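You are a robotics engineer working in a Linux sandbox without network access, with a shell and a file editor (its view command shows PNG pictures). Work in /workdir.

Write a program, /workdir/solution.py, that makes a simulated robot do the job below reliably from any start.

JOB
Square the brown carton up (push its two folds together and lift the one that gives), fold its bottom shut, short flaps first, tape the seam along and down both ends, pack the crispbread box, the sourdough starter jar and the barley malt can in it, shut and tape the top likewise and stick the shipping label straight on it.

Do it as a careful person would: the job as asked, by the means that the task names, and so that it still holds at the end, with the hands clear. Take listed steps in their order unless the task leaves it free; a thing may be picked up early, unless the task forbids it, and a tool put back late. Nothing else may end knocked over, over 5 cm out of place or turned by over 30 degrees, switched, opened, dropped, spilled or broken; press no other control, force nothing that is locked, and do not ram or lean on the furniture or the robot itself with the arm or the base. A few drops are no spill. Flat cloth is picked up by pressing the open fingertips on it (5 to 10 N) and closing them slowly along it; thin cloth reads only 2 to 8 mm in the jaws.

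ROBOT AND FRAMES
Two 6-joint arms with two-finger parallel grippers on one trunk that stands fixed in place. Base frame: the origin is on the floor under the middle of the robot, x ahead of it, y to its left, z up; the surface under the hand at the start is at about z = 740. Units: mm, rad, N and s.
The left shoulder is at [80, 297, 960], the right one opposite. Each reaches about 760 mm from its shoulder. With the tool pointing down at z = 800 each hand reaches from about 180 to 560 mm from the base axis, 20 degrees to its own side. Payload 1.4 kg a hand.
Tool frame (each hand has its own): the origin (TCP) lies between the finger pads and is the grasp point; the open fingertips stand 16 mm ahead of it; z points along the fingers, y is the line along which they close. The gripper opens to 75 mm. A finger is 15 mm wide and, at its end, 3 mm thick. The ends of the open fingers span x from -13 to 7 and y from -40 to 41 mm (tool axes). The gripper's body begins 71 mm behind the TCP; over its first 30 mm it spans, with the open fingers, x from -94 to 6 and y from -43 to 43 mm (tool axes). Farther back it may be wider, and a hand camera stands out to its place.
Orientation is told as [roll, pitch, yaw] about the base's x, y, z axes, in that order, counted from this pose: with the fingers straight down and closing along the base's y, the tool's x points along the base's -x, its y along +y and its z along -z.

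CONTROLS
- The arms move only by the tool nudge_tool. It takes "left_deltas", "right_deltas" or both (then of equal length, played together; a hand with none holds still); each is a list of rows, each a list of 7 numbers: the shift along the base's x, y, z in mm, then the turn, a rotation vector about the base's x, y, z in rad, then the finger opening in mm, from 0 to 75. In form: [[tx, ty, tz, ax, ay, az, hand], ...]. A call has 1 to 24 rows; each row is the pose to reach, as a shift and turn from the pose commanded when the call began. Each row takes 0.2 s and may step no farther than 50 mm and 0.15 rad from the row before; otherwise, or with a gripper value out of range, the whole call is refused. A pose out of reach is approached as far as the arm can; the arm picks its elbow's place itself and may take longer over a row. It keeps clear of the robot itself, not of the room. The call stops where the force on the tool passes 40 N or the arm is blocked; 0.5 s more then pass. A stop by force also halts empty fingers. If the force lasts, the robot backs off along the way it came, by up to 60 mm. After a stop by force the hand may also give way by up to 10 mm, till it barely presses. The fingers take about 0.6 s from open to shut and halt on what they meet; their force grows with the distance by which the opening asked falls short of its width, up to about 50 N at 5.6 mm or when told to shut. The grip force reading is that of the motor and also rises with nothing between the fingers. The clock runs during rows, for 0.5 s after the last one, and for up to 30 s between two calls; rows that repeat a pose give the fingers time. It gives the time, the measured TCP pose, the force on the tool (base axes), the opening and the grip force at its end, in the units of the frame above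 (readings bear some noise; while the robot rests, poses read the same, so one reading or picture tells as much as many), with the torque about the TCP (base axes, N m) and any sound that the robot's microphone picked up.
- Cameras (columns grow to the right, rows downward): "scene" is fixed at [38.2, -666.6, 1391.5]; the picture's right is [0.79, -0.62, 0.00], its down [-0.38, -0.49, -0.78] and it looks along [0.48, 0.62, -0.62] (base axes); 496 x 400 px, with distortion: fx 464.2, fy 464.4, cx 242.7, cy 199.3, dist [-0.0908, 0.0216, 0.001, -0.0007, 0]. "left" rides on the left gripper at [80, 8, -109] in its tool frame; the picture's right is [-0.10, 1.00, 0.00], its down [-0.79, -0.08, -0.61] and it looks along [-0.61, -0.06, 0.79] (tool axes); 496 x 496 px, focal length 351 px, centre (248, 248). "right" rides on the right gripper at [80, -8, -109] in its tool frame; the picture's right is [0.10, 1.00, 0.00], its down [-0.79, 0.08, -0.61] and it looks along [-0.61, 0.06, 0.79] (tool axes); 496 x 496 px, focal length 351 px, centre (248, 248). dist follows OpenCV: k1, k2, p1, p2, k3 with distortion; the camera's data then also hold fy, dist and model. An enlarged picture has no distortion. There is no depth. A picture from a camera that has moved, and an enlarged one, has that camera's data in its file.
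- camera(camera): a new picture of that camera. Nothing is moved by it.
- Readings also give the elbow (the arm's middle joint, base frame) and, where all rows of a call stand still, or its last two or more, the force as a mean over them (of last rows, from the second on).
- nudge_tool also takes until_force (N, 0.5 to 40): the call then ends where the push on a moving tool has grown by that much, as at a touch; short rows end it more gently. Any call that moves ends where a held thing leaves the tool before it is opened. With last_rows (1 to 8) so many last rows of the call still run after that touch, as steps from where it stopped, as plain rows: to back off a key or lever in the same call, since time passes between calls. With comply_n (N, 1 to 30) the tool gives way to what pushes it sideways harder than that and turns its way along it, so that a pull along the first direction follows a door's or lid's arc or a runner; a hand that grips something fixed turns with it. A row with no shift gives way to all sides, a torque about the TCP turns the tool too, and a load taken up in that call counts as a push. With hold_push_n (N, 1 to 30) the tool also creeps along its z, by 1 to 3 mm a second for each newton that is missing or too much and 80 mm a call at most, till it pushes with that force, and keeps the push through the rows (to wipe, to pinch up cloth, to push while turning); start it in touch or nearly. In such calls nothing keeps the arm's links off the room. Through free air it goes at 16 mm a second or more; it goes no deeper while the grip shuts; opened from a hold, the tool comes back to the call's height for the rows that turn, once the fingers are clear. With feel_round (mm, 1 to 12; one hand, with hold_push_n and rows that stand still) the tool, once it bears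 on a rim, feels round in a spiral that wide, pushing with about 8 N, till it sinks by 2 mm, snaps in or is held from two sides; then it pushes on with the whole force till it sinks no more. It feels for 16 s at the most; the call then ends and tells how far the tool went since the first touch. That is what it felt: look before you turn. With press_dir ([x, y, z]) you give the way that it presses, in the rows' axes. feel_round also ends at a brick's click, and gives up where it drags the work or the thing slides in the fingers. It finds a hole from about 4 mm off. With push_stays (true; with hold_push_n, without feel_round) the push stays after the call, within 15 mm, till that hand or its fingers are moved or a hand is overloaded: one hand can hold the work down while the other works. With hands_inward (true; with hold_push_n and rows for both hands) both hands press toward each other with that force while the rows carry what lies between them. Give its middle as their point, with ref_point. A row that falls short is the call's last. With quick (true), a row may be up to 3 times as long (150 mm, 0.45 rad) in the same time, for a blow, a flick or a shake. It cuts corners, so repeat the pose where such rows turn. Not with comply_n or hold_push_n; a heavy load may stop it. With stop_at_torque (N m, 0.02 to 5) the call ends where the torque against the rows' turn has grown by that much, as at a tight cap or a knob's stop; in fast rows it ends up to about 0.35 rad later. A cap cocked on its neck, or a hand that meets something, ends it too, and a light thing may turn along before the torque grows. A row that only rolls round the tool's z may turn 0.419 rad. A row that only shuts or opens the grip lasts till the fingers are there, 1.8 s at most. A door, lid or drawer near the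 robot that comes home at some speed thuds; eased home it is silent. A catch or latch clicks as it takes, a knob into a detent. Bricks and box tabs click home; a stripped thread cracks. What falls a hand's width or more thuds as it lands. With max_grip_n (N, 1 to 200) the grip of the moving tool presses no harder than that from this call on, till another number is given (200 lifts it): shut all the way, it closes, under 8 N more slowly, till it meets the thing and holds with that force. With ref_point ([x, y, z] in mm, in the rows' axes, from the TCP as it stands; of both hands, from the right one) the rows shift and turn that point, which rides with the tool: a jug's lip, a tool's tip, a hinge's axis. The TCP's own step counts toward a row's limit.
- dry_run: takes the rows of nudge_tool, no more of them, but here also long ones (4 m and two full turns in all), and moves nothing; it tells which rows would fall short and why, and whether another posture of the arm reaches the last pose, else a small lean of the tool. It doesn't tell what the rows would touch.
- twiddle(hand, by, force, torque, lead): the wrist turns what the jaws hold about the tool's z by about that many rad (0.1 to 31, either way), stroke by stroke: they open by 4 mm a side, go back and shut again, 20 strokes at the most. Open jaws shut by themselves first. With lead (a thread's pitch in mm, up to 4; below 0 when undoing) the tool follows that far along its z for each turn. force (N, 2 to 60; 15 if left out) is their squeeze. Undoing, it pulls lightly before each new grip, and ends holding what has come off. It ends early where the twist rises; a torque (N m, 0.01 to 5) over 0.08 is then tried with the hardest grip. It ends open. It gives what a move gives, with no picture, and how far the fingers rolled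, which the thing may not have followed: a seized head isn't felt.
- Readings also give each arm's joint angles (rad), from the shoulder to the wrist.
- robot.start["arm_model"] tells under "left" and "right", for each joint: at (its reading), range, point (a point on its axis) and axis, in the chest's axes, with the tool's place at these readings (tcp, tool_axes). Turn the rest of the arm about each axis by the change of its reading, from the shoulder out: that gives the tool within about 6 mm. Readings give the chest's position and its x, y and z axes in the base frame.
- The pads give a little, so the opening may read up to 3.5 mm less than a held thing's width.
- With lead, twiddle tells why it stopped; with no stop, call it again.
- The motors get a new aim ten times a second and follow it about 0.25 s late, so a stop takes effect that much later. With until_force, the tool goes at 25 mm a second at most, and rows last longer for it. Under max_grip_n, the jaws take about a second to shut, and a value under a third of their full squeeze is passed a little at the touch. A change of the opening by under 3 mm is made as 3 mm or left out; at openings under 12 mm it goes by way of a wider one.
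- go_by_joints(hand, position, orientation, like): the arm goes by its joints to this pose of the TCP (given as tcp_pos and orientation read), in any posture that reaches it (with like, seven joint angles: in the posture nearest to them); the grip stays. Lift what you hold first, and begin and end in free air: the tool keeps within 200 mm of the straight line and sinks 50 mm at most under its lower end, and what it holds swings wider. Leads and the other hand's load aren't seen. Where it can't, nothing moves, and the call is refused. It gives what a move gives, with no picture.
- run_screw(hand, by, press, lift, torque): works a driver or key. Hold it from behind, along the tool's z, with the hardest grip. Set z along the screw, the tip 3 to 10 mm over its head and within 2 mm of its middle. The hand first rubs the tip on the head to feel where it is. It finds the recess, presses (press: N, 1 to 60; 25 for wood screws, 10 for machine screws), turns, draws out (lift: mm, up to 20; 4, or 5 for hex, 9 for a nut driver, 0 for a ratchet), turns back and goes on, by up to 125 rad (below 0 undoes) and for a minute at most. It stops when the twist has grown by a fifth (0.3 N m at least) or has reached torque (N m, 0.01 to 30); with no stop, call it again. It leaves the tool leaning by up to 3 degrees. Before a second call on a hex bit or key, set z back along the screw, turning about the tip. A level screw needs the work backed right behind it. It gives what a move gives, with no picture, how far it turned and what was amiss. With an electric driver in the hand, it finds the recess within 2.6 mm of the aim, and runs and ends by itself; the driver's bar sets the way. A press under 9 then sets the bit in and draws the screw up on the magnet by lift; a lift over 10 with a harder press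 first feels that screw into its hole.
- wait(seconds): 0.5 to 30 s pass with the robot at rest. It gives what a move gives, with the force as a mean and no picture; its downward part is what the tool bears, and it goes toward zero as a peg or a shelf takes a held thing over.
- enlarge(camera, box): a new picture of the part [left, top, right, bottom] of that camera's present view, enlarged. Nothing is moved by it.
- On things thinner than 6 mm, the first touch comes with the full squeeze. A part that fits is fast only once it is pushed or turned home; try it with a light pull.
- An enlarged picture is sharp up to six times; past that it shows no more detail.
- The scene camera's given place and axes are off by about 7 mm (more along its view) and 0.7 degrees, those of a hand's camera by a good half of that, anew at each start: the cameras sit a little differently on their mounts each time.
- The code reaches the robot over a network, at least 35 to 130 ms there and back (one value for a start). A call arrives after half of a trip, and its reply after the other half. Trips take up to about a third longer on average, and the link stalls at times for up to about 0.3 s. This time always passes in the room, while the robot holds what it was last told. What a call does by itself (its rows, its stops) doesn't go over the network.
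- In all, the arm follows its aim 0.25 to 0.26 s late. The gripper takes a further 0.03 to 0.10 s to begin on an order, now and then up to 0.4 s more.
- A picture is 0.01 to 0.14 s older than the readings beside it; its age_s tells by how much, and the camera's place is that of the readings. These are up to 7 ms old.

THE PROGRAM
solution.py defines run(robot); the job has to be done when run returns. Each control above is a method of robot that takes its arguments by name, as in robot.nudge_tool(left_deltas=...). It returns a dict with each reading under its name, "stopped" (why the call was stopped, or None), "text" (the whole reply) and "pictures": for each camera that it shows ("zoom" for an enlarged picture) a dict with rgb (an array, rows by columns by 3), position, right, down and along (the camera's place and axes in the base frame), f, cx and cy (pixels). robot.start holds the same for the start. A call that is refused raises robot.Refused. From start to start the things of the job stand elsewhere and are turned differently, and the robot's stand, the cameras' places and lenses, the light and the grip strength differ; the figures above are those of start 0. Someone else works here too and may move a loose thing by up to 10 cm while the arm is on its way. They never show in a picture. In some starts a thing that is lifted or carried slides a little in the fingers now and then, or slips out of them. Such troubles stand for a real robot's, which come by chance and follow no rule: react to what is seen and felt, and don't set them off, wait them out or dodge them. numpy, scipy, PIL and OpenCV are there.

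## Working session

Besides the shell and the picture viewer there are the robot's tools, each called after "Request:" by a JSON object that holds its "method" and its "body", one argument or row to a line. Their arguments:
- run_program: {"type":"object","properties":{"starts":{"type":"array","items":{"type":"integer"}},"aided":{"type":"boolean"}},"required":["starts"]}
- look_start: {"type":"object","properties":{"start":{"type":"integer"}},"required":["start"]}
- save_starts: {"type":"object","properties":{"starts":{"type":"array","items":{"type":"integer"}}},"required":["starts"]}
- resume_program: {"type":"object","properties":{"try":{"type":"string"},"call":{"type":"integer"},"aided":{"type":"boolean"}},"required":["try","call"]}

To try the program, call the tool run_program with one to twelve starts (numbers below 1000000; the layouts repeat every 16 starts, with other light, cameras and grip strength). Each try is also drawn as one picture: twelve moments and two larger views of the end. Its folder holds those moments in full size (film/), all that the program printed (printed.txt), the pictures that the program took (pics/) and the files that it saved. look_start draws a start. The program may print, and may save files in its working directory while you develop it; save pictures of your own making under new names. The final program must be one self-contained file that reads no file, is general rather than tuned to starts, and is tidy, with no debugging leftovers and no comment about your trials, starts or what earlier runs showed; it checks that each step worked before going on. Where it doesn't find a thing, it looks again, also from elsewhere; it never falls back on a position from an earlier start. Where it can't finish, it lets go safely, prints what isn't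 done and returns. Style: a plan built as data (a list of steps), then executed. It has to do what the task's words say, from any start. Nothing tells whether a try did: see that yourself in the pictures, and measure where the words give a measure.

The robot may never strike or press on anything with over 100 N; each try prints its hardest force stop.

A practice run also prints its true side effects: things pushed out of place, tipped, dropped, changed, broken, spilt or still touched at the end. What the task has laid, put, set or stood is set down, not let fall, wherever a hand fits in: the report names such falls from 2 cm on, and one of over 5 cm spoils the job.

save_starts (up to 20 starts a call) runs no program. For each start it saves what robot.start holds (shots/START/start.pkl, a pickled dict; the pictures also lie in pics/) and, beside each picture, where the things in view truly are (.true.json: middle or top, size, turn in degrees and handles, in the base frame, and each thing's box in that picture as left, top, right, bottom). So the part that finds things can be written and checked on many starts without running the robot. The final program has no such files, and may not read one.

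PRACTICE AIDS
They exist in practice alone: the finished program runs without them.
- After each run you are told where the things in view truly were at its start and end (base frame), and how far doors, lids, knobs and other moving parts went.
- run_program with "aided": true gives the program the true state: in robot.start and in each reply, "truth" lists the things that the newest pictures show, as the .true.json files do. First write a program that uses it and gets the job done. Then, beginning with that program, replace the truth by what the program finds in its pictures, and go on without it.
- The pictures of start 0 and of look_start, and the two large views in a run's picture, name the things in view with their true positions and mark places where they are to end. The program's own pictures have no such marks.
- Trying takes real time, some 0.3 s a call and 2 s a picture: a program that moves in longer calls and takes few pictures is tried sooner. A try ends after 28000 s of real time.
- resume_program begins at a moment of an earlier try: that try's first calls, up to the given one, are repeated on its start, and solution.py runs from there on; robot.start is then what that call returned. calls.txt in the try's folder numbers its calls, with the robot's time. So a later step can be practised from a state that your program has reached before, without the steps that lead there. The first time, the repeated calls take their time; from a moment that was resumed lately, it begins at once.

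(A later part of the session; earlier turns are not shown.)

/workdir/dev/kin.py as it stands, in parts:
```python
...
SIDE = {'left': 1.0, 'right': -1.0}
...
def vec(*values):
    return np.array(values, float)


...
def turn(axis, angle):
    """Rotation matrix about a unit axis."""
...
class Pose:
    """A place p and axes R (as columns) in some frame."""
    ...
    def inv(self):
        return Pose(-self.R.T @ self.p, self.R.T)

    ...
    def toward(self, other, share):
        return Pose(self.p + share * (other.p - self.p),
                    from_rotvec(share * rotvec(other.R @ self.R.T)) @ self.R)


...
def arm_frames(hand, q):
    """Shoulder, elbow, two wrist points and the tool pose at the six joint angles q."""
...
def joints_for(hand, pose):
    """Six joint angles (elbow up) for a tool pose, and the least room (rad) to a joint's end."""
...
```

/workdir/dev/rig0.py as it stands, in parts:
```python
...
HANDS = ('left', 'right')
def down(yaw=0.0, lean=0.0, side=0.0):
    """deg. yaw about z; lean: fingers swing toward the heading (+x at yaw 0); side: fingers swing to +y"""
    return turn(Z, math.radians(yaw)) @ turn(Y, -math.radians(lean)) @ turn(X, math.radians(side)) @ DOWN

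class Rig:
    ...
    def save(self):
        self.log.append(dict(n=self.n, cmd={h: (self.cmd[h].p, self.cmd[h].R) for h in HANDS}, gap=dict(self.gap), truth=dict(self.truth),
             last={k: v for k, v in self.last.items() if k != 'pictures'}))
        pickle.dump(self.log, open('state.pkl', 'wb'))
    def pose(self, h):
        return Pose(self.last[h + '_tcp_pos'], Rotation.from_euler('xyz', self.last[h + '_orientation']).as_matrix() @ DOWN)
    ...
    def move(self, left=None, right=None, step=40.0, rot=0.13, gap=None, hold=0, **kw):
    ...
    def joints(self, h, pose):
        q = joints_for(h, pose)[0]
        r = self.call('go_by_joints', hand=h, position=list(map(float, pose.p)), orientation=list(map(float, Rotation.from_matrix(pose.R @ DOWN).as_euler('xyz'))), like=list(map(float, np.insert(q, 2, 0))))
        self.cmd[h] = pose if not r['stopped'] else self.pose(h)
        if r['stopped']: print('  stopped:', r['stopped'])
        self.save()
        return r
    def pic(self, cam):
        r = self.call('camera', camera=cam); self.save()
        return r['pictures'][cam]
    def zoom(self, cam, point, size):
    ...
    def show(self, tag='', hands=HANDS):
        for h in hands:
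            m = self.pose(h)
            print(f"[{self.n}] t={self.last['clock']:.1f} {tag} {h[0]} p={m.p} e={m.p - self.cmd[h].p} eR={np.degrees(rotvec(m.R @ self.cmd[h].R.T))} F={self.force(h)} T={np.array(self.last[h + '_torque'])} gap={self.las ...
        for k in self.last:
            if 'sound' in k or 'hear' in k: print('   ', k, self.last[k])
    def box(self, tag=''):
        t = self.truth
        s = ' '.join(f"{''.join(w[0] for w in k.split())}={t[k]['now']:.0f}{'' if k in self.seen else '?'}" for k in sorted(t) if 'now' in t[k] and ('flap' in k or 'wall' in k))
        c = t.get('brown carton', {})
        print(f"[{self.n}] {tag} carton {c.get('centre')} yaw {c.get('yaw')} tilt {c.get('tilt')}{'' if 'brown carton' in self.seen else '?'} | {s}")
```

View /workdir/tmp/a.png

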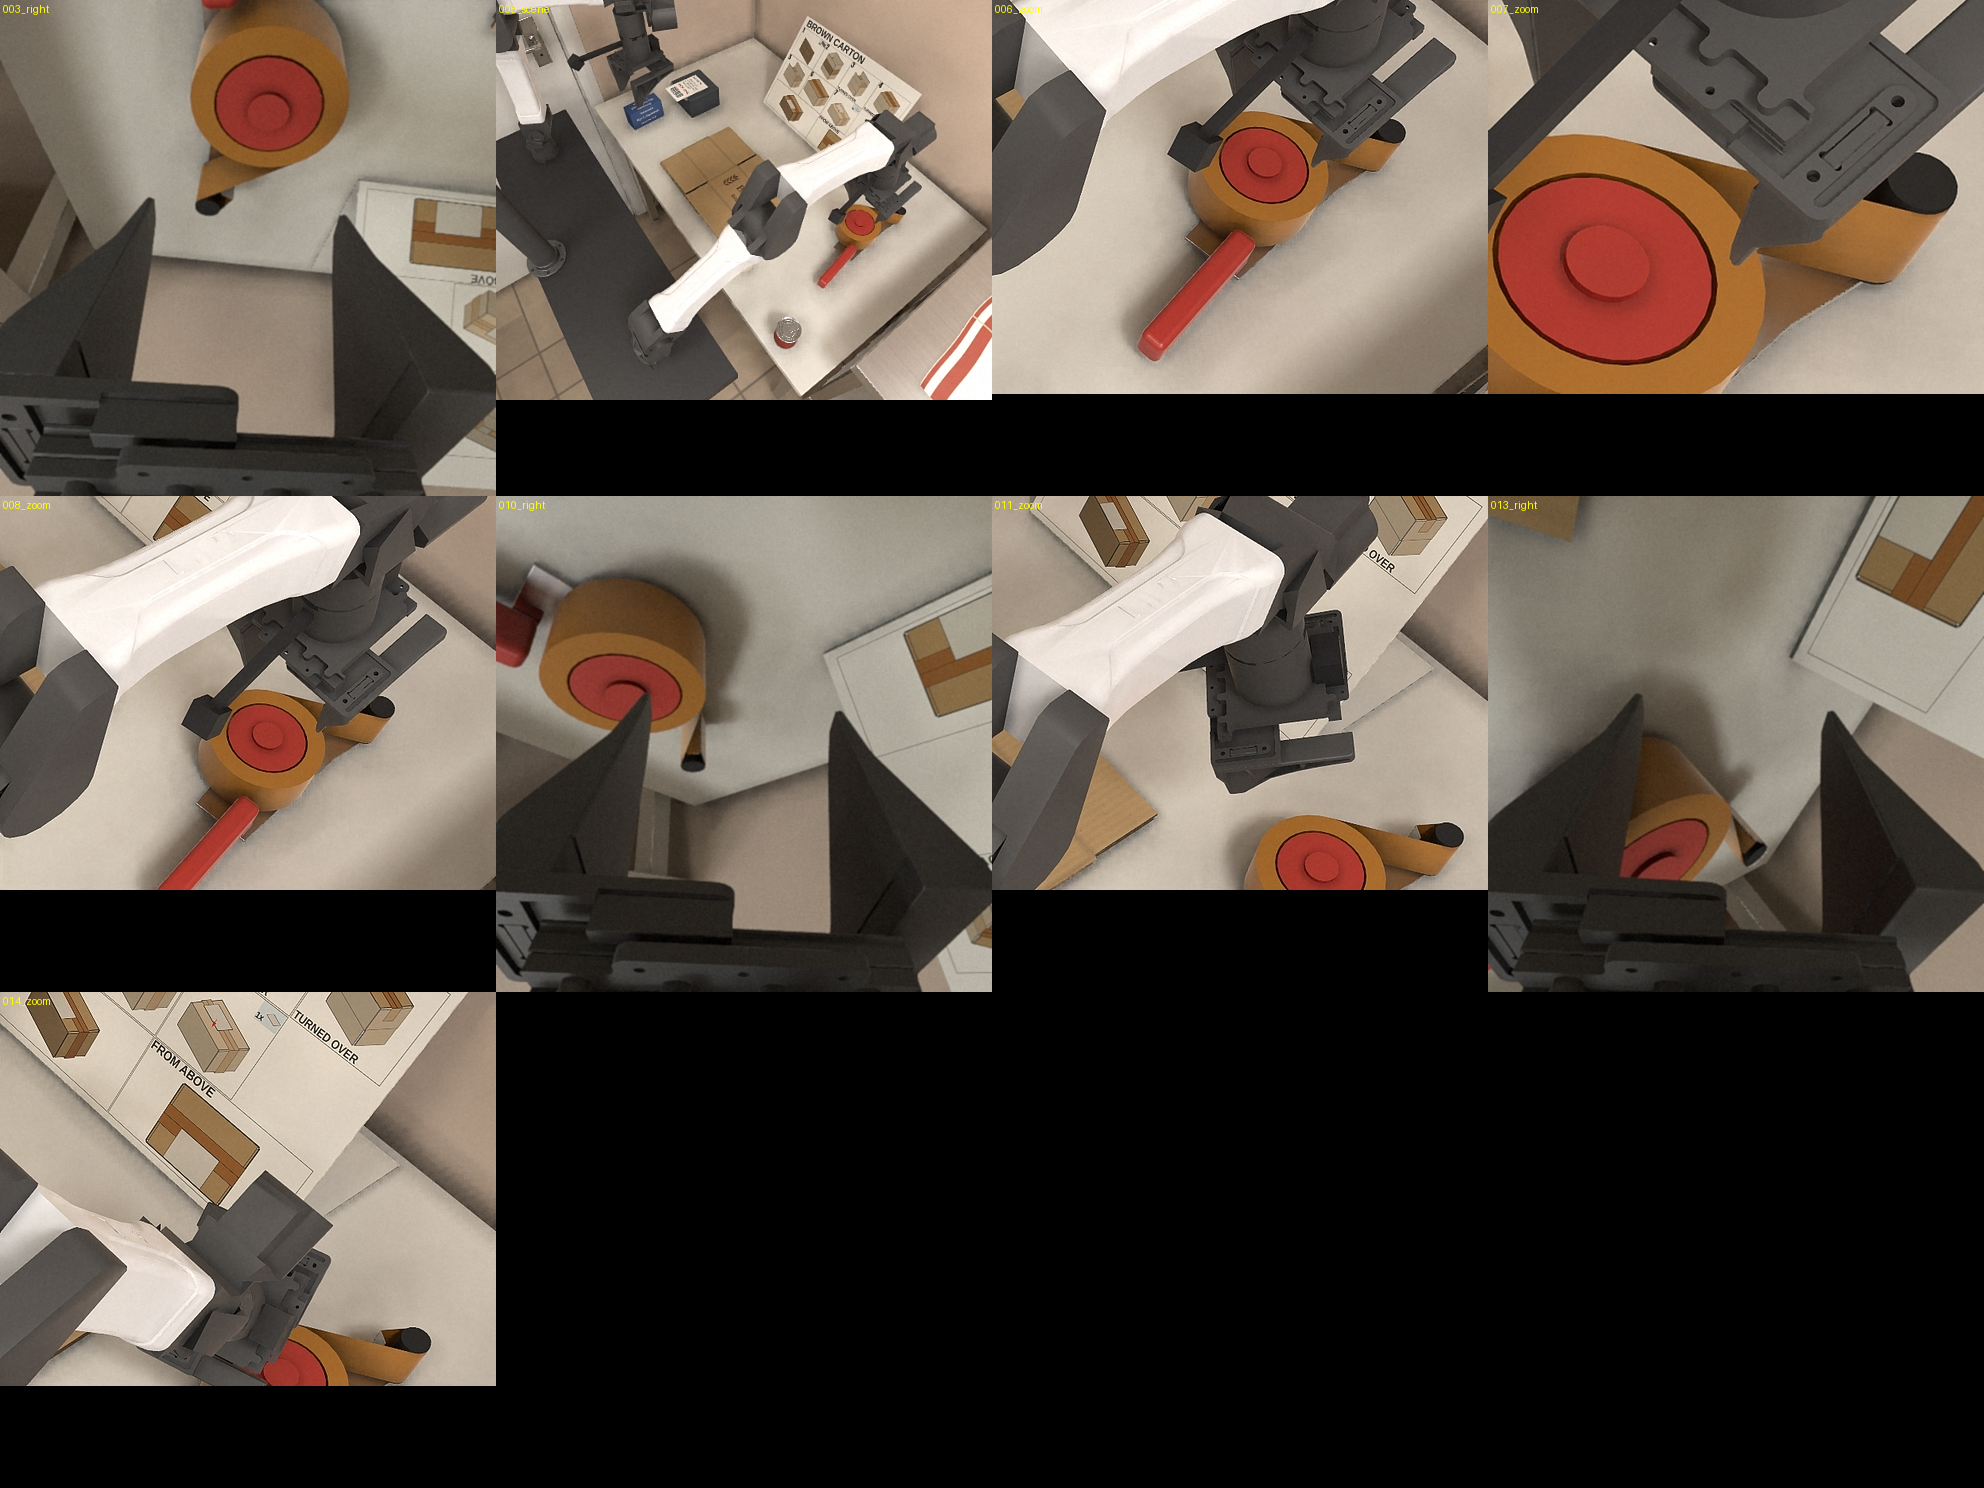

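```bash
cd /workdir; cat > solution.py <<'EOF'
import sys; sys.path.insert(0,'/workdir/dev')
from rig0 import *
def run(robot):
    g=Rig(robot); t0=time.time()
    g.move(right=Pose((250,-480,950),down(-30,0)),left=Pose((250,500,950),down(30,0))); g.show(); 
    g.pic('scene')
    t=g.truth.get('red tape gun'); print(t)
    c=np.array(t['centre']); a=turn(Z,math.radians(t['yaw']))@X
    g.zoom('scene',c,340)
    g.zoom('scene',c+a*120,150)
    g.zoom('scene',c-a*70,180)
    t=g.truth.get('shipping label'); print(t)
    g.zoom('scene',t['centre'],220)
    print({k:v for k,v in g.truth.items() if 'leaf' in k})
EOF
```

```text
(no output)
```

Request:
{"method": "run_program", "body": {
  "starts": [13,6],
  "aided": true
}}

```text
start 13: the program ran to its end; ended at 3 s after 6 calls; force stops 0; side effects: none; picture: runs/004_start13/film.png
truly, at the start (base frame, mm): brown carton middle [389.0, 123.0, 742.0], turned -76.0 degrees; crispbread box middle [329.0, 316.0, 773.0], turned 159.0 degrees; brown carton inside top [345.0, 113.0, 818.0], turned -76.0 degrees; sourdough starter jar middle [301.0, -286.0, 776.0], turned -79.0 degrees; barley malt can middle [341.0, -203.0, 775.0], turned -29.0 degrees; shipping label middle [489.0, 364.0, 815.0], turned -119.0 degrees; brown carton back bottom flap middle [339.0, -44.0, 751.0], turned to 0.0 degrees (shut 90.0, open 0.0); brown carton left wall middle [380.0, 157.0, 748.0], turned to 2.0 degrees (shut 90.0, open 0.0); brown carton left bottom flap middle [298.0, 137.0, 748.0], turned to 0.0 degrees (shut 90.0, open 0.0); brown carton back wall middle [425.0, -22.0, 751.0], turned to 178.0 degrees (shut 90.0, open 0.0); brown carton front bottom flap middle [303.0, 102.0, 742.0], turned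 to 0.0 degrees (shut 90.0, open 0.0); brown carton left top flap middle [463.0, 178.0, 748.0], turned to 0.0 degrees (shut 90.0, open 0.0); label feeder middle [511.0, 352.0, 777.0], turned -119.0 degrees; brown carton front top flap middle [475.0, 145.0, 742.0], turned to 0.0 degrees (shut 90.0, open 0.0); brown carton back top flap middle [511.0, 0.0, 751.0], turned to 0.0 degrees (shut 90.0, open 0.0)
truly, at the end (base frame, mm): brown carton middle [389.0, 123.0, 742.0], turned -76.0 degrees; crispbread box middle [329.0, 316.0, 773.0], turned 159.0 degrees; brown carton inside top [345.0, 113.0, 818.0], turned -76.0 degrees; sourdough starter jar middle [301.0, -286.0, 776.0], turned -79.0 degrees; barley malt can middle [341.0, -203.0, 775.0], turned -29.0 degrees; shipping label middle [489.0, 364.0, 815.0], turned -119.0 degrees; label feeder middle [511.0, 352.0, 777.0], turned -119.0 degrees; brown carton left bottom flap middle [298.0, 137.0, 748.0], turned to 0.0 degrees (shut 90.0, open 0.0); brown carton left wall middle [380.0, 157.0, 748.0], turned to 2.0 degrees (shut 90.0, open 0.0); linen cloth middle [569.0, -730.0, 901.0], its own corners [[795.0, -872.0, 901.0], [776.0, -572.0, 901.0], [354.0, -594.0, 903.0], [372.0, -893.0, 901.0]], 100% lying open; brown carton left top flap middle [463.0, 178.0, 748.0], turned to 0.0 degrees (shut 90.0, open 0.0); brown carton front bottom flap middle [303.0, 102.0, 742.0], turned to 0.0 degrees (shut 90.0, open 0.0); red tape gun middle [597.0, -300.0, 769.0], turned -8.0 degrees
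truly, parts that move: brown carton back bottom flap turns from 90 (shut) to 0 (open) degrees: 0 at the start, 0 to 0 on the way, 0 at the end; brown carton left wall turns from 90 (shut) to 0 (open) degrees: 2 at the start, 2 to 2 on the way, 2 at the end; brown carton left bottom flap turns from 90 (shut) to 0 (open) degrees: 0 at the start, 0 to 0 on the way, 0 at the end; brown carton back wall turns from 90 (shut) to 0 (open) degrees: 178 at the start, 178 to 178 on the way, 178 at the end; brown carton front bottom flap turns from 90 (shut) to 0 (open) degrees: 0 at the start, 0 to 0 on the way, 0 at the end; brown carton left top flap turns from 90 (shut) to 0 (open) degrees: 0 at the start, 0 to 0 on the way, 0 at the end; brown carton front top flap turns from 90 (shut) to 0 (open) degrees: 0 at the start, 0 to 0 on the way, 0 at the end; brown carton back top flap turns from 90 (shut) to 0 (open) degrees: 0 at the start, 0 to 0 on the way, 0 at the end
[1] t=3.0  l p=[245.6 490.5 950.6] e=[-4.4 -9.5  0.6] eR=[-0.8   0.92  0.37] F=[-3.4 -4.4 -1.7] T=[-0.05  0.01  0.05] gap=75.1/0.1
[1] t=3.0  r p=[ 244.7 -475.   949.4] e=[-5.3  5.  -0.6] eR=[-0.06  1.24 -1.56] F=[-3.3  3.1 -2.1] T=[ 0.05  0.06 -0.1 ] gap=75.1/0.1
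{'name': 'red tape gun', 'centre': [597.0, -300.0, 769.0], 'size': [307.0, 125.0, 58.0], 'yaw': -8.0, 'tilt': 0, 'foot_top_z': [740.0, 798.0], 'handles': [[502.0, -305.0, 769.0]]}
{'name': 'shipping label', 'centre': [489.0, 364.0, 815.0], 'size': [76.0, 114.0, 0.0], 'yaw': -119.0, 'tilt': 0, 'foot_top_z': [814.0, 816.0]}
{}

start 6: the program ran to its end; ended at 3 s after 6 calls; force stops 1, the hardest at 47 N; side effects: way in lever is still touched; picture: runs/004_start6/film.png
truly, at the start (base frame, mm): brown carton middle [466.0, -57.0, 742.0], turned -73.0 degrees; crispbread box middle [521.0, 134.0, 773.0], turned 13.0 degrees; brown carton inside top [423.0, -70.0, 818.0], turned -73.0 degrees; sourdough starter jar middle [394.0, -393.0, 776.0], turned -170.0 degrees; barley malt can middle [493.0, -347.0, 775.0], turned -90.0 degrees; shipping label middle [527.0, 293.0, 815.0], turned -90.0 degrees; brown carton back bottom flap middle [426.0, -226.0, 751.0], turned to 0.0 degrees (shut 90.0, open 0.0); brown carton left bottom flap middle [374.0, -49.0, 748.0], turned to 0.0 degrees (shut 90.0, open 0.0); brown carton front bottom flap middle [381.0, -83.0, 742.0], turned to 0.0 degrees (shut 90.0, open 0.0); brown carton back wall middle [511.0, -200.0, 751.0], turned to 178.0 degrees (shut 90.0, open 0.0); brown carton right wall middle [521.0, -234.0, 744.0], turned to 2.0 degrees (shut 90.0, open 0.0); brown carton left wall middle [455.0, -23.0, 748.0], turned to 2.0 degrees (shut 90.0, open 0.0); brown carton left top flap middle [536.0, 2.0, 748.0], turned to 0.0 degrees (shut 90.0, open 0.0); brown carton back top flap middle [595.0, -173.0, 751.0], turned to 0.0 degrees (shut 90.0, open 0.0); brown carton right top flap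 middle [602.0, -208.0, 744.0], turned to -0.0 degrees (shut 90.0, open 0.0); brown carton front top flap middle [551.0, -30.0, 742.0], turned to 0.0 degrees (shut 90.0, open 0.0)
truly, at the end (base frame, mm): brown carton middle [466.0, -57.0, 742.0], turned -73.0 degrees; crispbread box middle [521.0, 134.0, 773.0], turned 13.0 degrees; brown carton inside top [423.0, -70.0, 818.0], turned -73.0 degrees; sourdough starter jar middle [394.0, -393.0, 776.0], turned -170.0 degrees; barley malt can middle [493.0, -347.0, 775.0], turned -90.0 degrees; shipping label middle [527.0, 293.0, 815.0], turned -90.0 degrees; bakery door lever middle [239.0, 486.0, 1021.0], turned to -0.0 degrees (shut 0.0, open 40.0); brown carton right bottom flap middle [440.0, -259.0, 744.0], turned to -0.0 degrees (shut 90.0, open 0.0); brown carton back bottom flap middle [426.0, -226.0, 751.0], turned to 0.0 degrees (shut 90.0, open 0.0); bakery door middle [-50.0, 486.0, 999.0], turned to -0.0 degrees (shut 0.0, open 100.0); label feeder middle [553.0, 293.0, 777.0], turned -90.0 degrees; brown carton right wall middle [521.0, -234.0, 744.0], turned to 2.0 degrees (shut 90.0, open 0.0); brown carton back wall middle [511.0, -200.0, 751.0], turned to 178.0 degrees (shut 90.0, open 0.0); brown carton front bottom flap middle [381.0, -83.0, 742.0], turned to 0.0 degrees (shut 90.0, open 0.0); red tape gun middle [608.0, -492.0, 769.0], turned 15.0 degrees; brown carton left bottom flap middle [374.0, -49.0, 748.0], turned to 0.0 degrees (shut 90.0, open 0.0)
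truly, parts that move: brown carton back bottom flap turns from 90 (shut) to 0 (open) degrees: 0 at the start, 0 to 0 on the way, 0 at the end; brown carton left bottom flap turns from 90 (shut) to 0 (open) degrees: 0 at the start, 0 to 0 on the way, 0 at the end; brown carton front bottom flap turns from 90 (shut) to 0 (open) degrees: 0 at the start, 0 to 0 on the way, 0 at the end; brown carton back wall turns from 90 (shut) to 0 (open) degrees: 178 at the start, 178 to 178 on the way, 178 at the end; brown carton right wall turns from 90 (shut) to 0 (open) degrees: 2 at the start, 2 to 2 on the way, 2 at the end; brown carton left wall turns from 90 (shut) to 0 (open) degrees: 2 at the start, 2 to 2 on the way, 2 at the end; brown carton left top flap turns from 90 (shut) to 0 (open) degrees: 0 at the start, 0 to 0 on the way, 0 at the end; brown carton back top flap turns from 90 (shut) to 0 (open) degrees: 0 at the start, 0 to 0 on the way, 0 at the end
  stopped: stopped in row 11 (left hand): the force on the tool passed its limit at 47 N (the readings are from after the stop); the commanded pose is now the measured one
[1] t=2.8  l p=[265.5 316.6 987.7] e=[0. 0. 0.] eR=[0. 0. 0.] F=[ 3.5 -0.4  3.9] T=[ 0.14  0.09 -0.13] gap=74.7/0.0
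[1] t=2.8  r p=[ 265.5 -417.1  956.5] e=[0. 0. 0.] eR=[0. 0. 0.] F=[-0.3  0.7 -0.5] T=[-0.1   0.04  0.1 ] gap=75.1/0.0
{'name': 'red tape gun', 'centre': [608.0, -492.0, 769.0], 'size': [307.0, 125.0, 58.0], 'yaw': 15.0, 'tilt': 0, 'foot_top_z': [740.0, 798.0], 'handles': [[522.0, -533.0, 769.0]]}
{'name': 'shipping label', 'centre': [527.0, 293.0, 815.0], 'size': [76.0, 114.0, 0.0], 'yaw': -90.0, 'tilt': 0, 'foot_top_z': [814.0, 816.0]}
{}
```

```bash
cd /workdir; dev/mont.py 004_start13 zoom o=tmp/a.png; dev/mont.py 004_start6 scene zoom o=tmp/b.png c=3; python3 -c "
from PIL import Image
a=Image.open('tmp/a.png');b=Image.open('tmp/b.png')
W=Image.new('RGB',(1984,896));W.paste(a,(0,0));W.paste(b.crop((496,0,1488,400)),(0,496));W.paste(b.crop((0,b.height//2,992,b.height)),(992,496));W.save('tmp/a.png')"
```

```text
/workdir/runs/004_start13 4 (1984, 394)
/workdir/runs/004_start6 6 (1488, 800)
```

View /workdir/tmp/a.png

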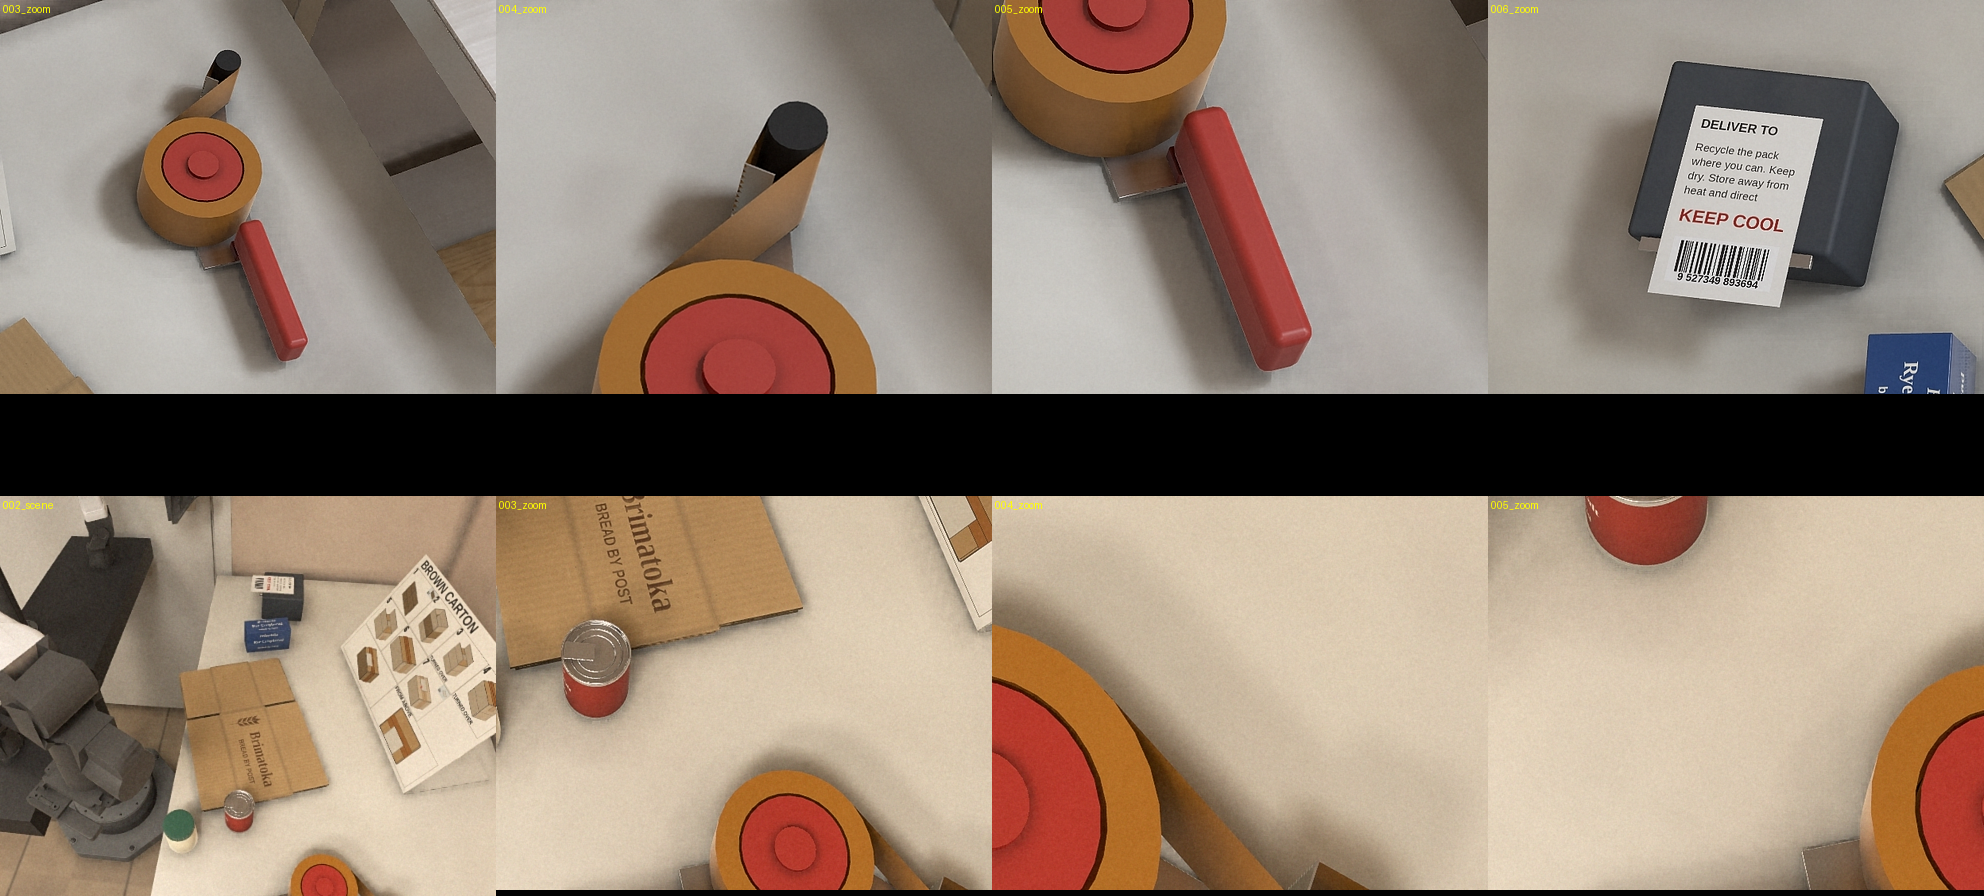

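```bash
cd /workdir; cat > dev/cam0.py <<'EOF'
import json, numpy as np, cv2
def load(f):
    f=f[:-4] if f.endswith('.png') else f
    c=json.load(open(f+'.json')); c={k:(np.array(v) if isinstance(v,list) else v) for k,v in c.items()}
    c['rgb']=cv2.imread(f+'.png')[:,:,::-1].copy(); return c
def proj(c,P):
    d=np.asarray(P,float)-c['position']; x=d@c['right']/(d@c['along']); y=d@c['down']/(d@c['along'])
    if 'dist' in c:
        k1,k2,p1,p2,k3=c['dist']; r=x*x+y*y; s=1+k1*r+k2*r*r+k3*r**3
        x,y=x*s+2*p1*x*y+p2*(r+2*x*x), y*s+p1*(r+2*y*y)+2*p2*x*y
    return np.stack([c['cx']+c['f']*x,c['cy']+c.get('fy',c['f'])*y],-1)
def back(c,uv,z):
    d=c['along']+c['right']*(uv[0]-c['cx'])/c['f']+c['down']*(uv[1]-c['cy'])/c['f']
    return c['position']+d*(z-c['position'][2])/d[2]
def rect(c,o,ex,ey,xr,yr,res):
    xs=np.arange(xr[0],xr[1],res); ys=np.arange(yr[1],yr[0],-res)
    P=np.asarray(o)+xs[None,:,None]*np.asarray(ex)+ys[:,None,None]*np.asarray(ey)
    uv=proj(c,P).astype(np.float32)-0.5
    return cv2.remap(c['rgb'],uv[...,0],uv[...,1],cv2.INTER_CUBIC)
EOF
cat > tmp/t.py <<'EOF'
import sys; sys.path.insert(0,'dev')
from cam0 import *; from kin import *
np.set_printoptions(precision=1,suppress=True)
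R=turn(Z,np.radians(-8)); o=vec(597,-300,0)
c=load('runs/004_start13/pics/004_zoom')
for n,uv,z in [('roller top',(797-496,126),796),('roller L',(767-496,126),796),('roller R',(827-496,126),796),('blade tip top',(749-496,162),795),('blade root top',(774-496,169),795),('blade tip bottom',(733-496,212),745)]:
    print(n,R.T@(back(c,uv,z)-o))
c=load('runs/004_start13/pics/003_zoom')
for n,uv,z in [('hub',(203,164),798),('roll L',(143,167),793),('roll R',(262,167),793),('roll far',(200,117),793),('roll near',(204,216),793),('roller',(228,60),796)]:
    print(n,R.T@(back(c,uv,z)-o))
c=load('runs/004_start13/pics/005_zoom')
for n,uv,z in [('h front L',(1184-992,110),785),('h front R',(1226-992,105),785),('h rear L',(1272-992,341),785),('h rear R',(1311-992,333),785),('h rear low L',(1258-992,372),753),('h rear low R',(1301-992,363),753),('plate corner',(1120-992,201),742),('plate c2',(1190-992,187),742)]:
    print(n,R.T@(back(c,uv,z)-o))
c=load('runs/004_start13/pics/003_zoom')
ims=[]
for z in (794,742):
    im=rect(c,o+vec(0,0,z),R@X,R@Y,(-180,180),(-90,90),0.4)
    for x in range(-150,180,50): cv2.line(im,(int((x+180)/.4),0),(int((x+180)/.4),450),(0,0,255),1)
    for y in (-50,0,50): cv2.line(im,(0,int((90-y)/.4)),(900,int((90-y)/.4)),(0,0,255),1)
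    ims.append(im)
cv2.imwrite('tmp/a.png',np.hstack(ims)[:,:,::-1])
EOF
python3 tmp/t.py
```

```text
roller top [136.  -24.9 796. ]
roller L [138.9 -13.6 796. ]
roller R [133.2 -36.3 796. ]
blade tip top [125.   -2.1 795. ]
blade root top [119.5 -10.5 795. ]
blade tip bottom [140.2  -8.8 745. ]
hub [ 33.   31.4 798. ]
roll L [ 46.2  82.2 793. ]
roll R [ 20.5 -20.4 793. ]
roll far [ 84.8  17.2 793. ]
roll near [-15.3  44.7 793. ]
roller [136.3 -25.1 796. ]
h front L [-23.7  13.4 785. ]
h front R [-25.9  -6.7 785. ]
h rear L [-149.3   12.1  785. ]
h rear R [-149.8   -6.4  785. ]
h rear low L [-149.1   11.2  753. ]
h rear low R [-149.5   -9.9  753. ]
plate corner [-40.3  42.7 742. ]
plate c2 [-41.1   7.3 742. ]
```

View /workdir/tmp/a.png

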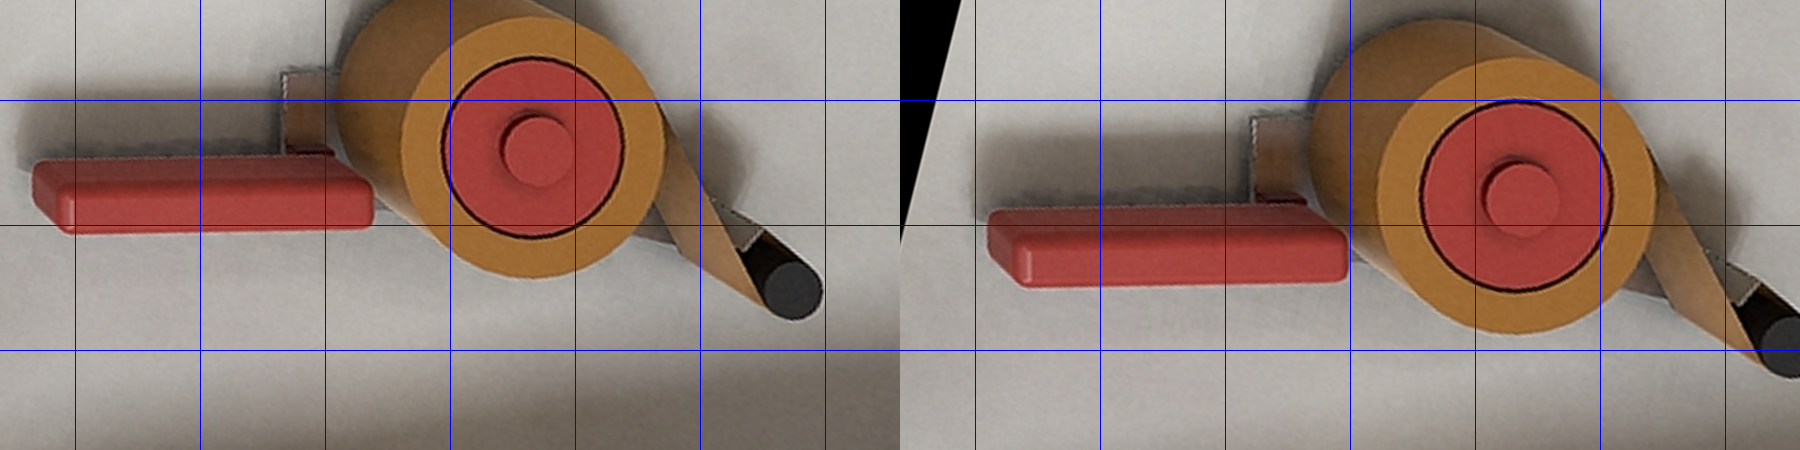

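```bash
cd /workdir; cat >> dev/rig0.py <<'EOF'

TIP = vec(-3, 0, 16)
def tip(p, R):
    return Pose(np.asarray(p, float) - R @ TIP, R)
def tip_of(pose): return pose(TIP)
def resume(robot, run, n):
    import glob
    log = pickle.load(open(glob.glob(f'/workdir/runs/{run}*/state.pkl')[0], 'rb'))
    st = [s for s in log if s['n'] <= n][-1]
    g = Rig(robot, st); g.n = n
    t = dict(st['truth']); t.update(g.truth); g.truth = t
    g.scene = pickle.load(open(f"/workdir/shots/{int(glob.glob(f'/workdir/runs/{run}*')[0].split('start')[1].split('_')[0])%16}/start.pkl", 'rb'))['pictures']['scene']
    return g
EOF
cat > solution.py <<'EOF'
import sys; sys.path.insert(0,'/workdir/dev')
from rig0 import *
def run(robot):
    g=Rig(robot); t0=time.time()
    RL=down(0,10,-40); RR=down(0,10,40)
    g.joints('left',tip((400,215,900),RL)); g.joints('right',tip((420,-215,900),RR)); g.show()
    g.move(left=tip((445,205,770),RL),right=tip((445,-205,770),RR),gap={'left':0,'right':0},step=25); g.show()
    g.move(left=tip((445,205,720),RL),step=3,until_force=4); g.show('touch',['left']); zl=tip_of(g.pose('left'))[2]
    g.move(right=tip((445,-205,720),RR),step=3,until_force=4); g.show('touch',['right']); zr=tip_of(g.pose('right'))[2]
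    print(zl,zr)
    g.pic('left'); g.pic('right')
    g.zoom('scene',(445,0,780),600); g.box()
    g.move(left=tip((445,183,zl+2),RL),right=tip((445,-185,zr+2),RR),step=4); g.show(); g.box()
    for th in (5,10,20,30,45,60,75,90):
        a=math.radians(th); r=140
        g.move(right=tip((445,-35-r*math.cos(a),zr+r*math.sin(a)-4),RR),step=6); g.show(th); g.box(th)
        if th in (10,45,90): g.zoom('scene',(445,0,780),600)
    print(time.time()-t0)
EOF
```

```text
(no output)
```

Request:
{"method": "run_program", "body": {
  "starts": [4],
  "aided": true
}}

```text
start 4: the program ran to its end; ended at 27 s after 20 calls; force stops 0; side effects: none; picture: runs/005_start4/film.png
truly, at the start (base frame, mm): crispbread box middle [374.0, 374.0, 773.0], turned -178.0 degrees; brown carton inside top [400.0, 75.0, 818.0], turned -90.0 degrees; sourdough starter jar middle [333.0, -216.0, 776.0], turned -179.0 degrees; barley malt can middle [304.0, -420.0, 775.0], turned 76.0 degrees; shipping label middle [520.0, 345.0, 815.0], turned -90.0 degrees; brown carton back bottom flap middle [356.0, -75.0, 751.0], turned to 0.0 degrees (shut 90.0, open 0.0); brown carton front bottom flap middle [356.0, 75.0, 742.0], turned to 0.0 degrees (shut 90.0, open 0.0); brown carton back wall middle [445.0, -75.0, 751.0], turned to 178.0 degrees (shut 90.0, open 0.0); brown carton left bottom flap middle [360.0, 110.0, 748.0], turned to 0.0 degrees (shut 90.0, open 0.0); brown carton left wall middle [445.0, 110.0, 748.0], turned to 2.0 degrees (shut 90.0, open 0.0); brown carton back top flap middle [534.0, -75.0, 751.0], turned to 0.0 degrees (shut 90.0, open 0.0); brown carton left top flap middle [530.0, 110.0, 748.0], turned to 0.0 degrees (shut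 90.0, open 0.0); brown carton front top flap middle [534.0, 75.0, 742.0], turned to 0.0 degrees (shut 90.0, open 0.0); label feeder middle [546.0, 345.0, 777.0], turned -90.0 degrees; bakery door lever middle [139.0, 586.0, 1021.0], turned to -0.0 degrees (shut 0.0, open 40.0)
truly, at the end (base frame, mm): brown carton middle [445.0, 81.0, 742.0], turned -90.0 degrees; crispbread box middle [374.0, 374.0, 773.0], turned -178.0 degrees; brown carton inside top [401.0, 81.0, 818.0], turned -90.0 degrees; sourdough starter jar middle [333.0, -216.0, 776.0], turned -179.0 degrees; barley malt can middle [304.0, -420.0, 775.0], turned 76.0 degrees; shipping label middle [520.0, 345.0, 815.0], turned -90.0 degrees; brown carton left wall middle [446.0, 116.0, 748.0], turned to 2.0 degrees (shut 90.0, open 0.0); brown carton left bottom flap middle [361.0, 116.0, 748.0], turned to 0.0 degrees (shut 90.0, open 0.0); brown carton left top flap middle [531.0, 115.0, 748.0], turned to 0.0 degrees (shut 90.0, open 0.0); brown carton back wall middle [445.0, -69.0, 751.0], turned to 178.0 degrees (shut 90.0, open 0.0); brown carton front bottom flap middle [357.0, 81.0, 742.0], turned to 0.0 degrees (shut 90.0, open 0.0); brown carton right wall middle [445.0, -105.0, 744.0], turned to 2.0 degrees (shut 90.0, open 0.0); brown carton back bottom flap middle [356.0, -69.0, 751.0], turned to 0.0 degrees (shut 90.0, open 0.0); brown carton front top flap middle [534.0, 80.0, 742.0], turned to 0.0 degrees (shut 90.0, open 0.0); brown carton back top flap middle [534.0, -70.0, 751.0], turned to 0.0 degrees (shut 90.0, open 0.0); brown carton right top flap middle [530.0, -105.0, 744.0], turned to -0.0 degrees (shut 90.0, open 0.0)
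truly, parts that move: brown carton back bottom flap turns from 90 (shut) to 0 (open) degrees: 0 at the start, 0 to 0 on the way, 0 at the end; brown carton front bottom flap turns from 90 (shut) to 0 (open) degrees: 0 at the start, 0 to 0 on the way, 0 at the end; brown carton back wall turns from 90 (shut) to 0 (open) degrees: 178 at the start, 178 to 178 on the way, 178 at the end; brown carton left bottom flap turns from 90 (shut) to 0 (open) degrees: 0 at the start, 0 to 0 on the way, 0 at the end; brown carton left wall turns from 90 (shut) to 0 (open) degrees: 2 at the start, 2 to 2 on the way, 2 at the end; brown carton back top flap turns from 90 (shut) to 0 (open) degrees: 0 at the start, 0 to 0 on the way, 0 at the end; brown carton left top flap turns from 90 (shut) to 0 (open) degrees: 0 at the start, 0 to 0 on the way, 0 at the end; brown carton front top flap turns from 90 (shut) to 0 (open) degrees: 0 at the start, 0 to 0 on the way, 0 at the end
.03 -0.08  0.03] gap=0.0/39.0
[11] 10 carton [445.0, 80.0, 742.0] yaw -90.0 tilt 0 | bbf=0 btf=0 bw=178 fbf=0 ftf=0 lbf=0 ltf=0 lw=2 rbf=-0 rw=2
[13] t=17.0 20 l p=[435.  195.8 782.1] e=[-4.92  2.52  0.06] eR=[0.01 1.12 0.  ] F=[-0.4  0.4 -0.1] T=[-0.02  0.06 -0.06] gap=0.0/37.7
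[13] t=17.0 20 r p=[ 441.1 -181.4  782.3] e=[  1.18  -4.56 -13.7 ] eR=[-0.57 -0.09  0.13] F=[ 3.8 -0.5 -3.5] T=[-0.04 -0.14  0.06] gap=0.0/39.0
[13] 20 carton [445.0, 81.0, 742.0] yaw -90.0 tilt 0 | bbf=0 btf=0 bw=178 fbf=0 ftf=0 lbf=0 ltf=0 lw=2 rbf=-0 rw=2
[14] t=18.6 30 l p=[435.1 195.8 782.2] e=[-4.82  2.52  0.16] eR=[0.01 1.12 0.  ] F=[-0.3  0.7 -0.2] T=[ 0.    0.06 -0.01] gap=0.0/38.4
[14] t=18.6 30 r p=[ 437.3 -171.1  803.1] e=[ -2.62  -4.57 -15.02] eR=[-0.29  0.6   0.24] F=[ 1.4 -1.1 -2.3] T=[ 0.01 -0.13  0.07] gap=0.0/38.8
[14] 30 carton [445.0, 81.0, 742.0] yaw -90.0 tilt 0 | bbf=0 btf=0 bw=178 fbf=0 ftf=0 lbf=0 ltf=0 lw=2 rbf=-0 rw=2
[15] t=20.6 45 l p=[435.2 195.6 782.2] e=[-4.72  2.32  0.16] eR=[0.01 1.12 0.  ] F=[0.2 1.4 0.6] T=[ 0.    0.05 -0.06] gap=0.0/38.5
[15] t=20.6 45 r p=[ 434.4 -148.3  830.8] e=[ -5.52  -4.02 -16.31] eR=[0.33 1.29 0.46] F=[ 0.  -0.8 -3.7] T=[ 0.01 -0.13  0.05] gap=0.0/38.8
[15] 45 carton [445.0, 81.0, 742.0] yaw -90.0 tilt 0 | bbf=0 btf=0 bw=178 fbf=0 ftf=0 lbf=0 ltf=0 lw=2 rbf=-0 rw=2
[17] t=22.7 60 l p=[435.2 195.5 782.2] e=[-4.72  2.22  0.16] eR=[0.01 1.12 0.  ] F=[ 0.8  1.2 -0.2] T=[ 0.    0.03 -0.06] gap=0.0/38.3
[17] t=22.7 60 r p=[ 434.  -118.5  853. ] e=[ -5.92  -3.22 -16.36] eR=[0.61 1.52 0.73] F=[-0.9 -0.8 -3.5] T=[ 0.08 -0.12  0.08] gap=0.0/39.2
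[17] 60 carton [445.0, 81.0, 742.0] yaw -90.0 tilt 0 | bbf=0 btf=0 bw=178 fbf=0 ftf=0 lbf=0 ltf=0 lw=2 rbf=-0 rw=2
[18] t=24.7 75 l p=[435.2 195.3 782.2] e=[-4.72  2.02  0.16] eR=[0.01 1.12 0.  ] F=[ 0.4  0.9 -0.3] T=[ 0.    0.04 -0.02] gap=0.0/37.9
[18] t=24.7 75 r p=[432.6 -84.4 865.9] e=[ -7.32  -2.88 -17.45] eR=[0.26 1.98 0.85] F=[-0.8 -0.4 -3.3] T=[ 0.05 -0.07  0.04] gap=0.0/39.4
[18] 75 carton [445.0, 81.0, 742.0] yaw -90.0 tilt 0 | bbf=0 btf=0 bw=178 fbf=0 ftf=0 lbf=0 ltf=0 lw=2 rbf=-0 rw=2
[19] t=26.7 90 l p=[435.2 195.  782.3] e=[-4.72  1.72  0.26] eR=[ 0.12  1.12 -0.09] F=[0.  1.2 0.2] T=[ 0.02  0.09 -0.03] gap=0.0/38.5
[19] t=26.7 90 r p=[432.1 -49.2 880. ] e=[-7.82 -3.92 -8.12] eR=[0.09 1.81 0.82] F=[-2.6 -1.  -1.8] T=[0.02 0.02 0.08] gap=0.0/39.2
[19] 90 carton [445.0, 81.0, 742.0] yaw -90.0 tilt 0 | bbf=0 btf=0 bw=178 fbf=0 ftf=0 lbf=0 ltf=0 lw=2 rbf=-0 rw=2
47.16792178153992
```

```bash
cd /workdir; head -c 2000 runs/005_start4/printed.txt; dev/mont.py last 6-8 12-12 s=0.8
```

```text
[2] t=2.5  l p=[394.9 227.9 915. ] e=[-0.02  2.62  3.45] eR=[0.79 0.67 0.82] F=[1.  1.7 1.1] T=[0.02 0.11 0.05] gap=75.0/0.0
[2] t=2.5  r p=[ 413.9 -232.6  917. ] e=[-1.02 -7.32  5.45] eR=[-2.91  1.75 -2.77] F=[-0.2 -0.1  1.8] T=[-0.12  0.12 -0.03] gap=75.0/0.0
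[3] t=4.3  l p=[427.9 218.9 784.8] e=[-12.02   3.62   3.25] eR=[0.4  1.69 0.07] F=[-5.  -0.1  1.9] T=[ 0.01  0.07 -0.03] gap=0.0/37.9
[3] t=4.3  r p=[ 437.8 -222.4  787.6] e=[-2.12 -7.12  6.05] eR=[-0.91  0.37 -0.04] F=[-1.4 -1.7  1.3] T=[-0.04  0.08  0.06] gap=0.0/38.7
  stopped: stopped in row 6 (left hand): the force on the tool changed by as much as was asked; the commanded pose now lies on the row's line, as far along as the tool got
[4] t=6.1 touch l p=[432.5 219.4 780.2] e=[0. 0. 0.] eR=[0. 0. 0.] F=[0.1 0.2 1.2] T=[ 0.26 -0.21  0.11] gap=0.0/38.0
  stopped: stopped in row 17 (right hand): the force on the tool changed by as much as was asked; the commanded pose now lies on the row's line, as far along as the tool got
[5] t=10.4 touch r p=[ 445.  -223.7  752.2] e=[0. 0. 0.] eR=[0. 0. 0.] F=[-0.4 -0.6  0.9] T=[-0.04 -0.1   0.02] gap=0.0/39.1
768.4855844715102 740.5697979300226
[8]  carton [445.0, 75.0, 742.0] yaw -90.0 tilt 0 | bbf=0 btf=0 bw=178 fbf=0 ftf=0? lbf=0 ltf=0 lw=2 rbf=-0 rw=2
[9] t=12.9  l p=[434.8 196.3 782. ] e=[-5.12  3.02 -0.04] eR=[0.12 1.12 0.02] F=[ 0.9  0.8 -0.6] T=[-0.02  0.05 -0.05] gap=0.0/38.1
[9] t=12.9  r p=[ 442.9 -205.8  752.1] e=[  2.98 -10.52  -2.02] eR=[-0.97 -0.08 -0.46] F=[ 3.3 -4.2  1.1] T=[-0.08  0.    0.02] gap=0.0/39.3
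[9]  carton [445.0, 75.0, 742.0] yaw -90.0 tilt 0 | bbf=0 btf=0 bw=178 fbf=0 ftf=0 lbf=0 ltf=0 lw=2 rbf=-0 rw=2
[10] t=14.1 5 l p=[435.  196.1 782.1] e=[-4.92  2.82  0.06] eR=[0.01 1.12 0.12] F=[-0.4  0.7  0.4] T=[ 0.    0.05 -0.04] gap=0.0/37.7
[10] t=14.1 5 r p=[ 438.1 -191.6  752.1] e=[-1.82 -6.85 -8.22] eR=[-0.8   0.89 -0.02] F=[ 4.5 -2.5 -1.7] T=[-0.04  0.    0.02] gap=0.0/39.2
[10] 5 carton [445.0, 78.0, 742.0] yaw -90.0 tilt 0 | bbf=0 btf=0 bw=1/workdir/runs/005_start4 2 (792, 396)
```

View /workdir/tmp/a.png

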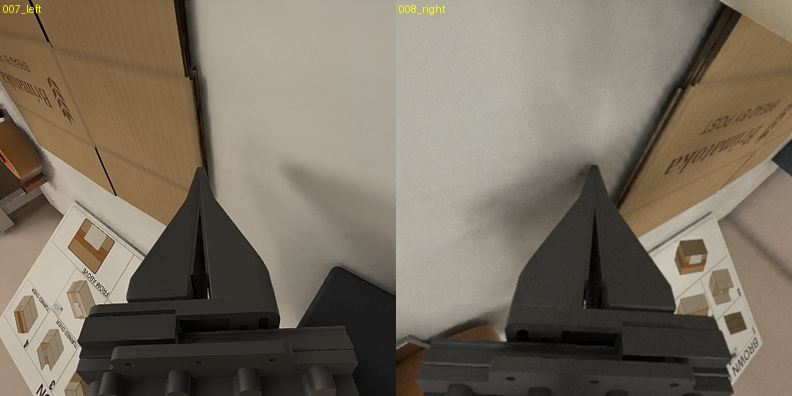

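```bash
cd /workdir; cat >> dev/rig0.py <<'EOF'

import builtins, sys
def quiet():
    sys.stdout = open('log.txt', 'w', buffering=1)
def cam_in_tool(hand):
    s = SIDE[hand]
    cam = np.column_stack([[-0.1035 * s, 0.9946, 0], [-0.787, -0.0819 * s, -0.6115], [-0.608, -0.0633 * s, 0.7912]])
    u, _, vt = np.linalg.svd(cam)
    return Pose((80, 8 * s, -109), u @ vt)
EOF
cat > solution.py <<'EOF'
import sys; sys.path.insert(0,'/workdir/dev')
from rig0 import *
def run(robot):
    quiet()
    g=Rig(robot); t0=time.time(); rng=np.random.default_rng(1)
    park={'left':Pose((230,330,960),down(0,10)),'right':Pose((230,-380,960),down(0,10))}
    g.joints('left',park['left']); g.joints('right',park['right']); g.pic('scene')
    for h in HANDS:
        s=SIDE[h]
        for k in range(22):
            while True:
                P=Pose((rng.uniform(280,560),s*rng.uniform(-60,260),rng.uniform(830,1050)),down(rng.uniform(-100,100),rng.uniform(-10,60),rng.uniform(-40,40)))
                C=P*cam_in_tool(h); d=C.inv()(vec(445,0,750)); uv=248+351*d[:2]/d[2]
                if d[2]<200 or abs(uv[0]-248)>90 or not 90<uv[1]<220: continue
                if min(joints_for(h,g.cmd[h].toward(P,t))[1] for t in np.linspace(0,1,10))<0.08: continue
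                if max(s*arm_frames(h,joints_for(h,g.cmd[h].toward(P,t))[0])[i][1] for t in (0.5,1) for i in (2,3))>400: continue
                if min(s*arm_frames(h,joints_for(h,g.cmd[h].toward(P,t))[0])[i][1] for t in (0.5,1) for i in (2,3))<-120: continue
                break
            g.move(**{h:P},hold=1); g.show('',[h]); g.pic(h)
        g.joints(h,park[h])
    print(time.time()-t0)
EOF
```

```text
(no output)
```

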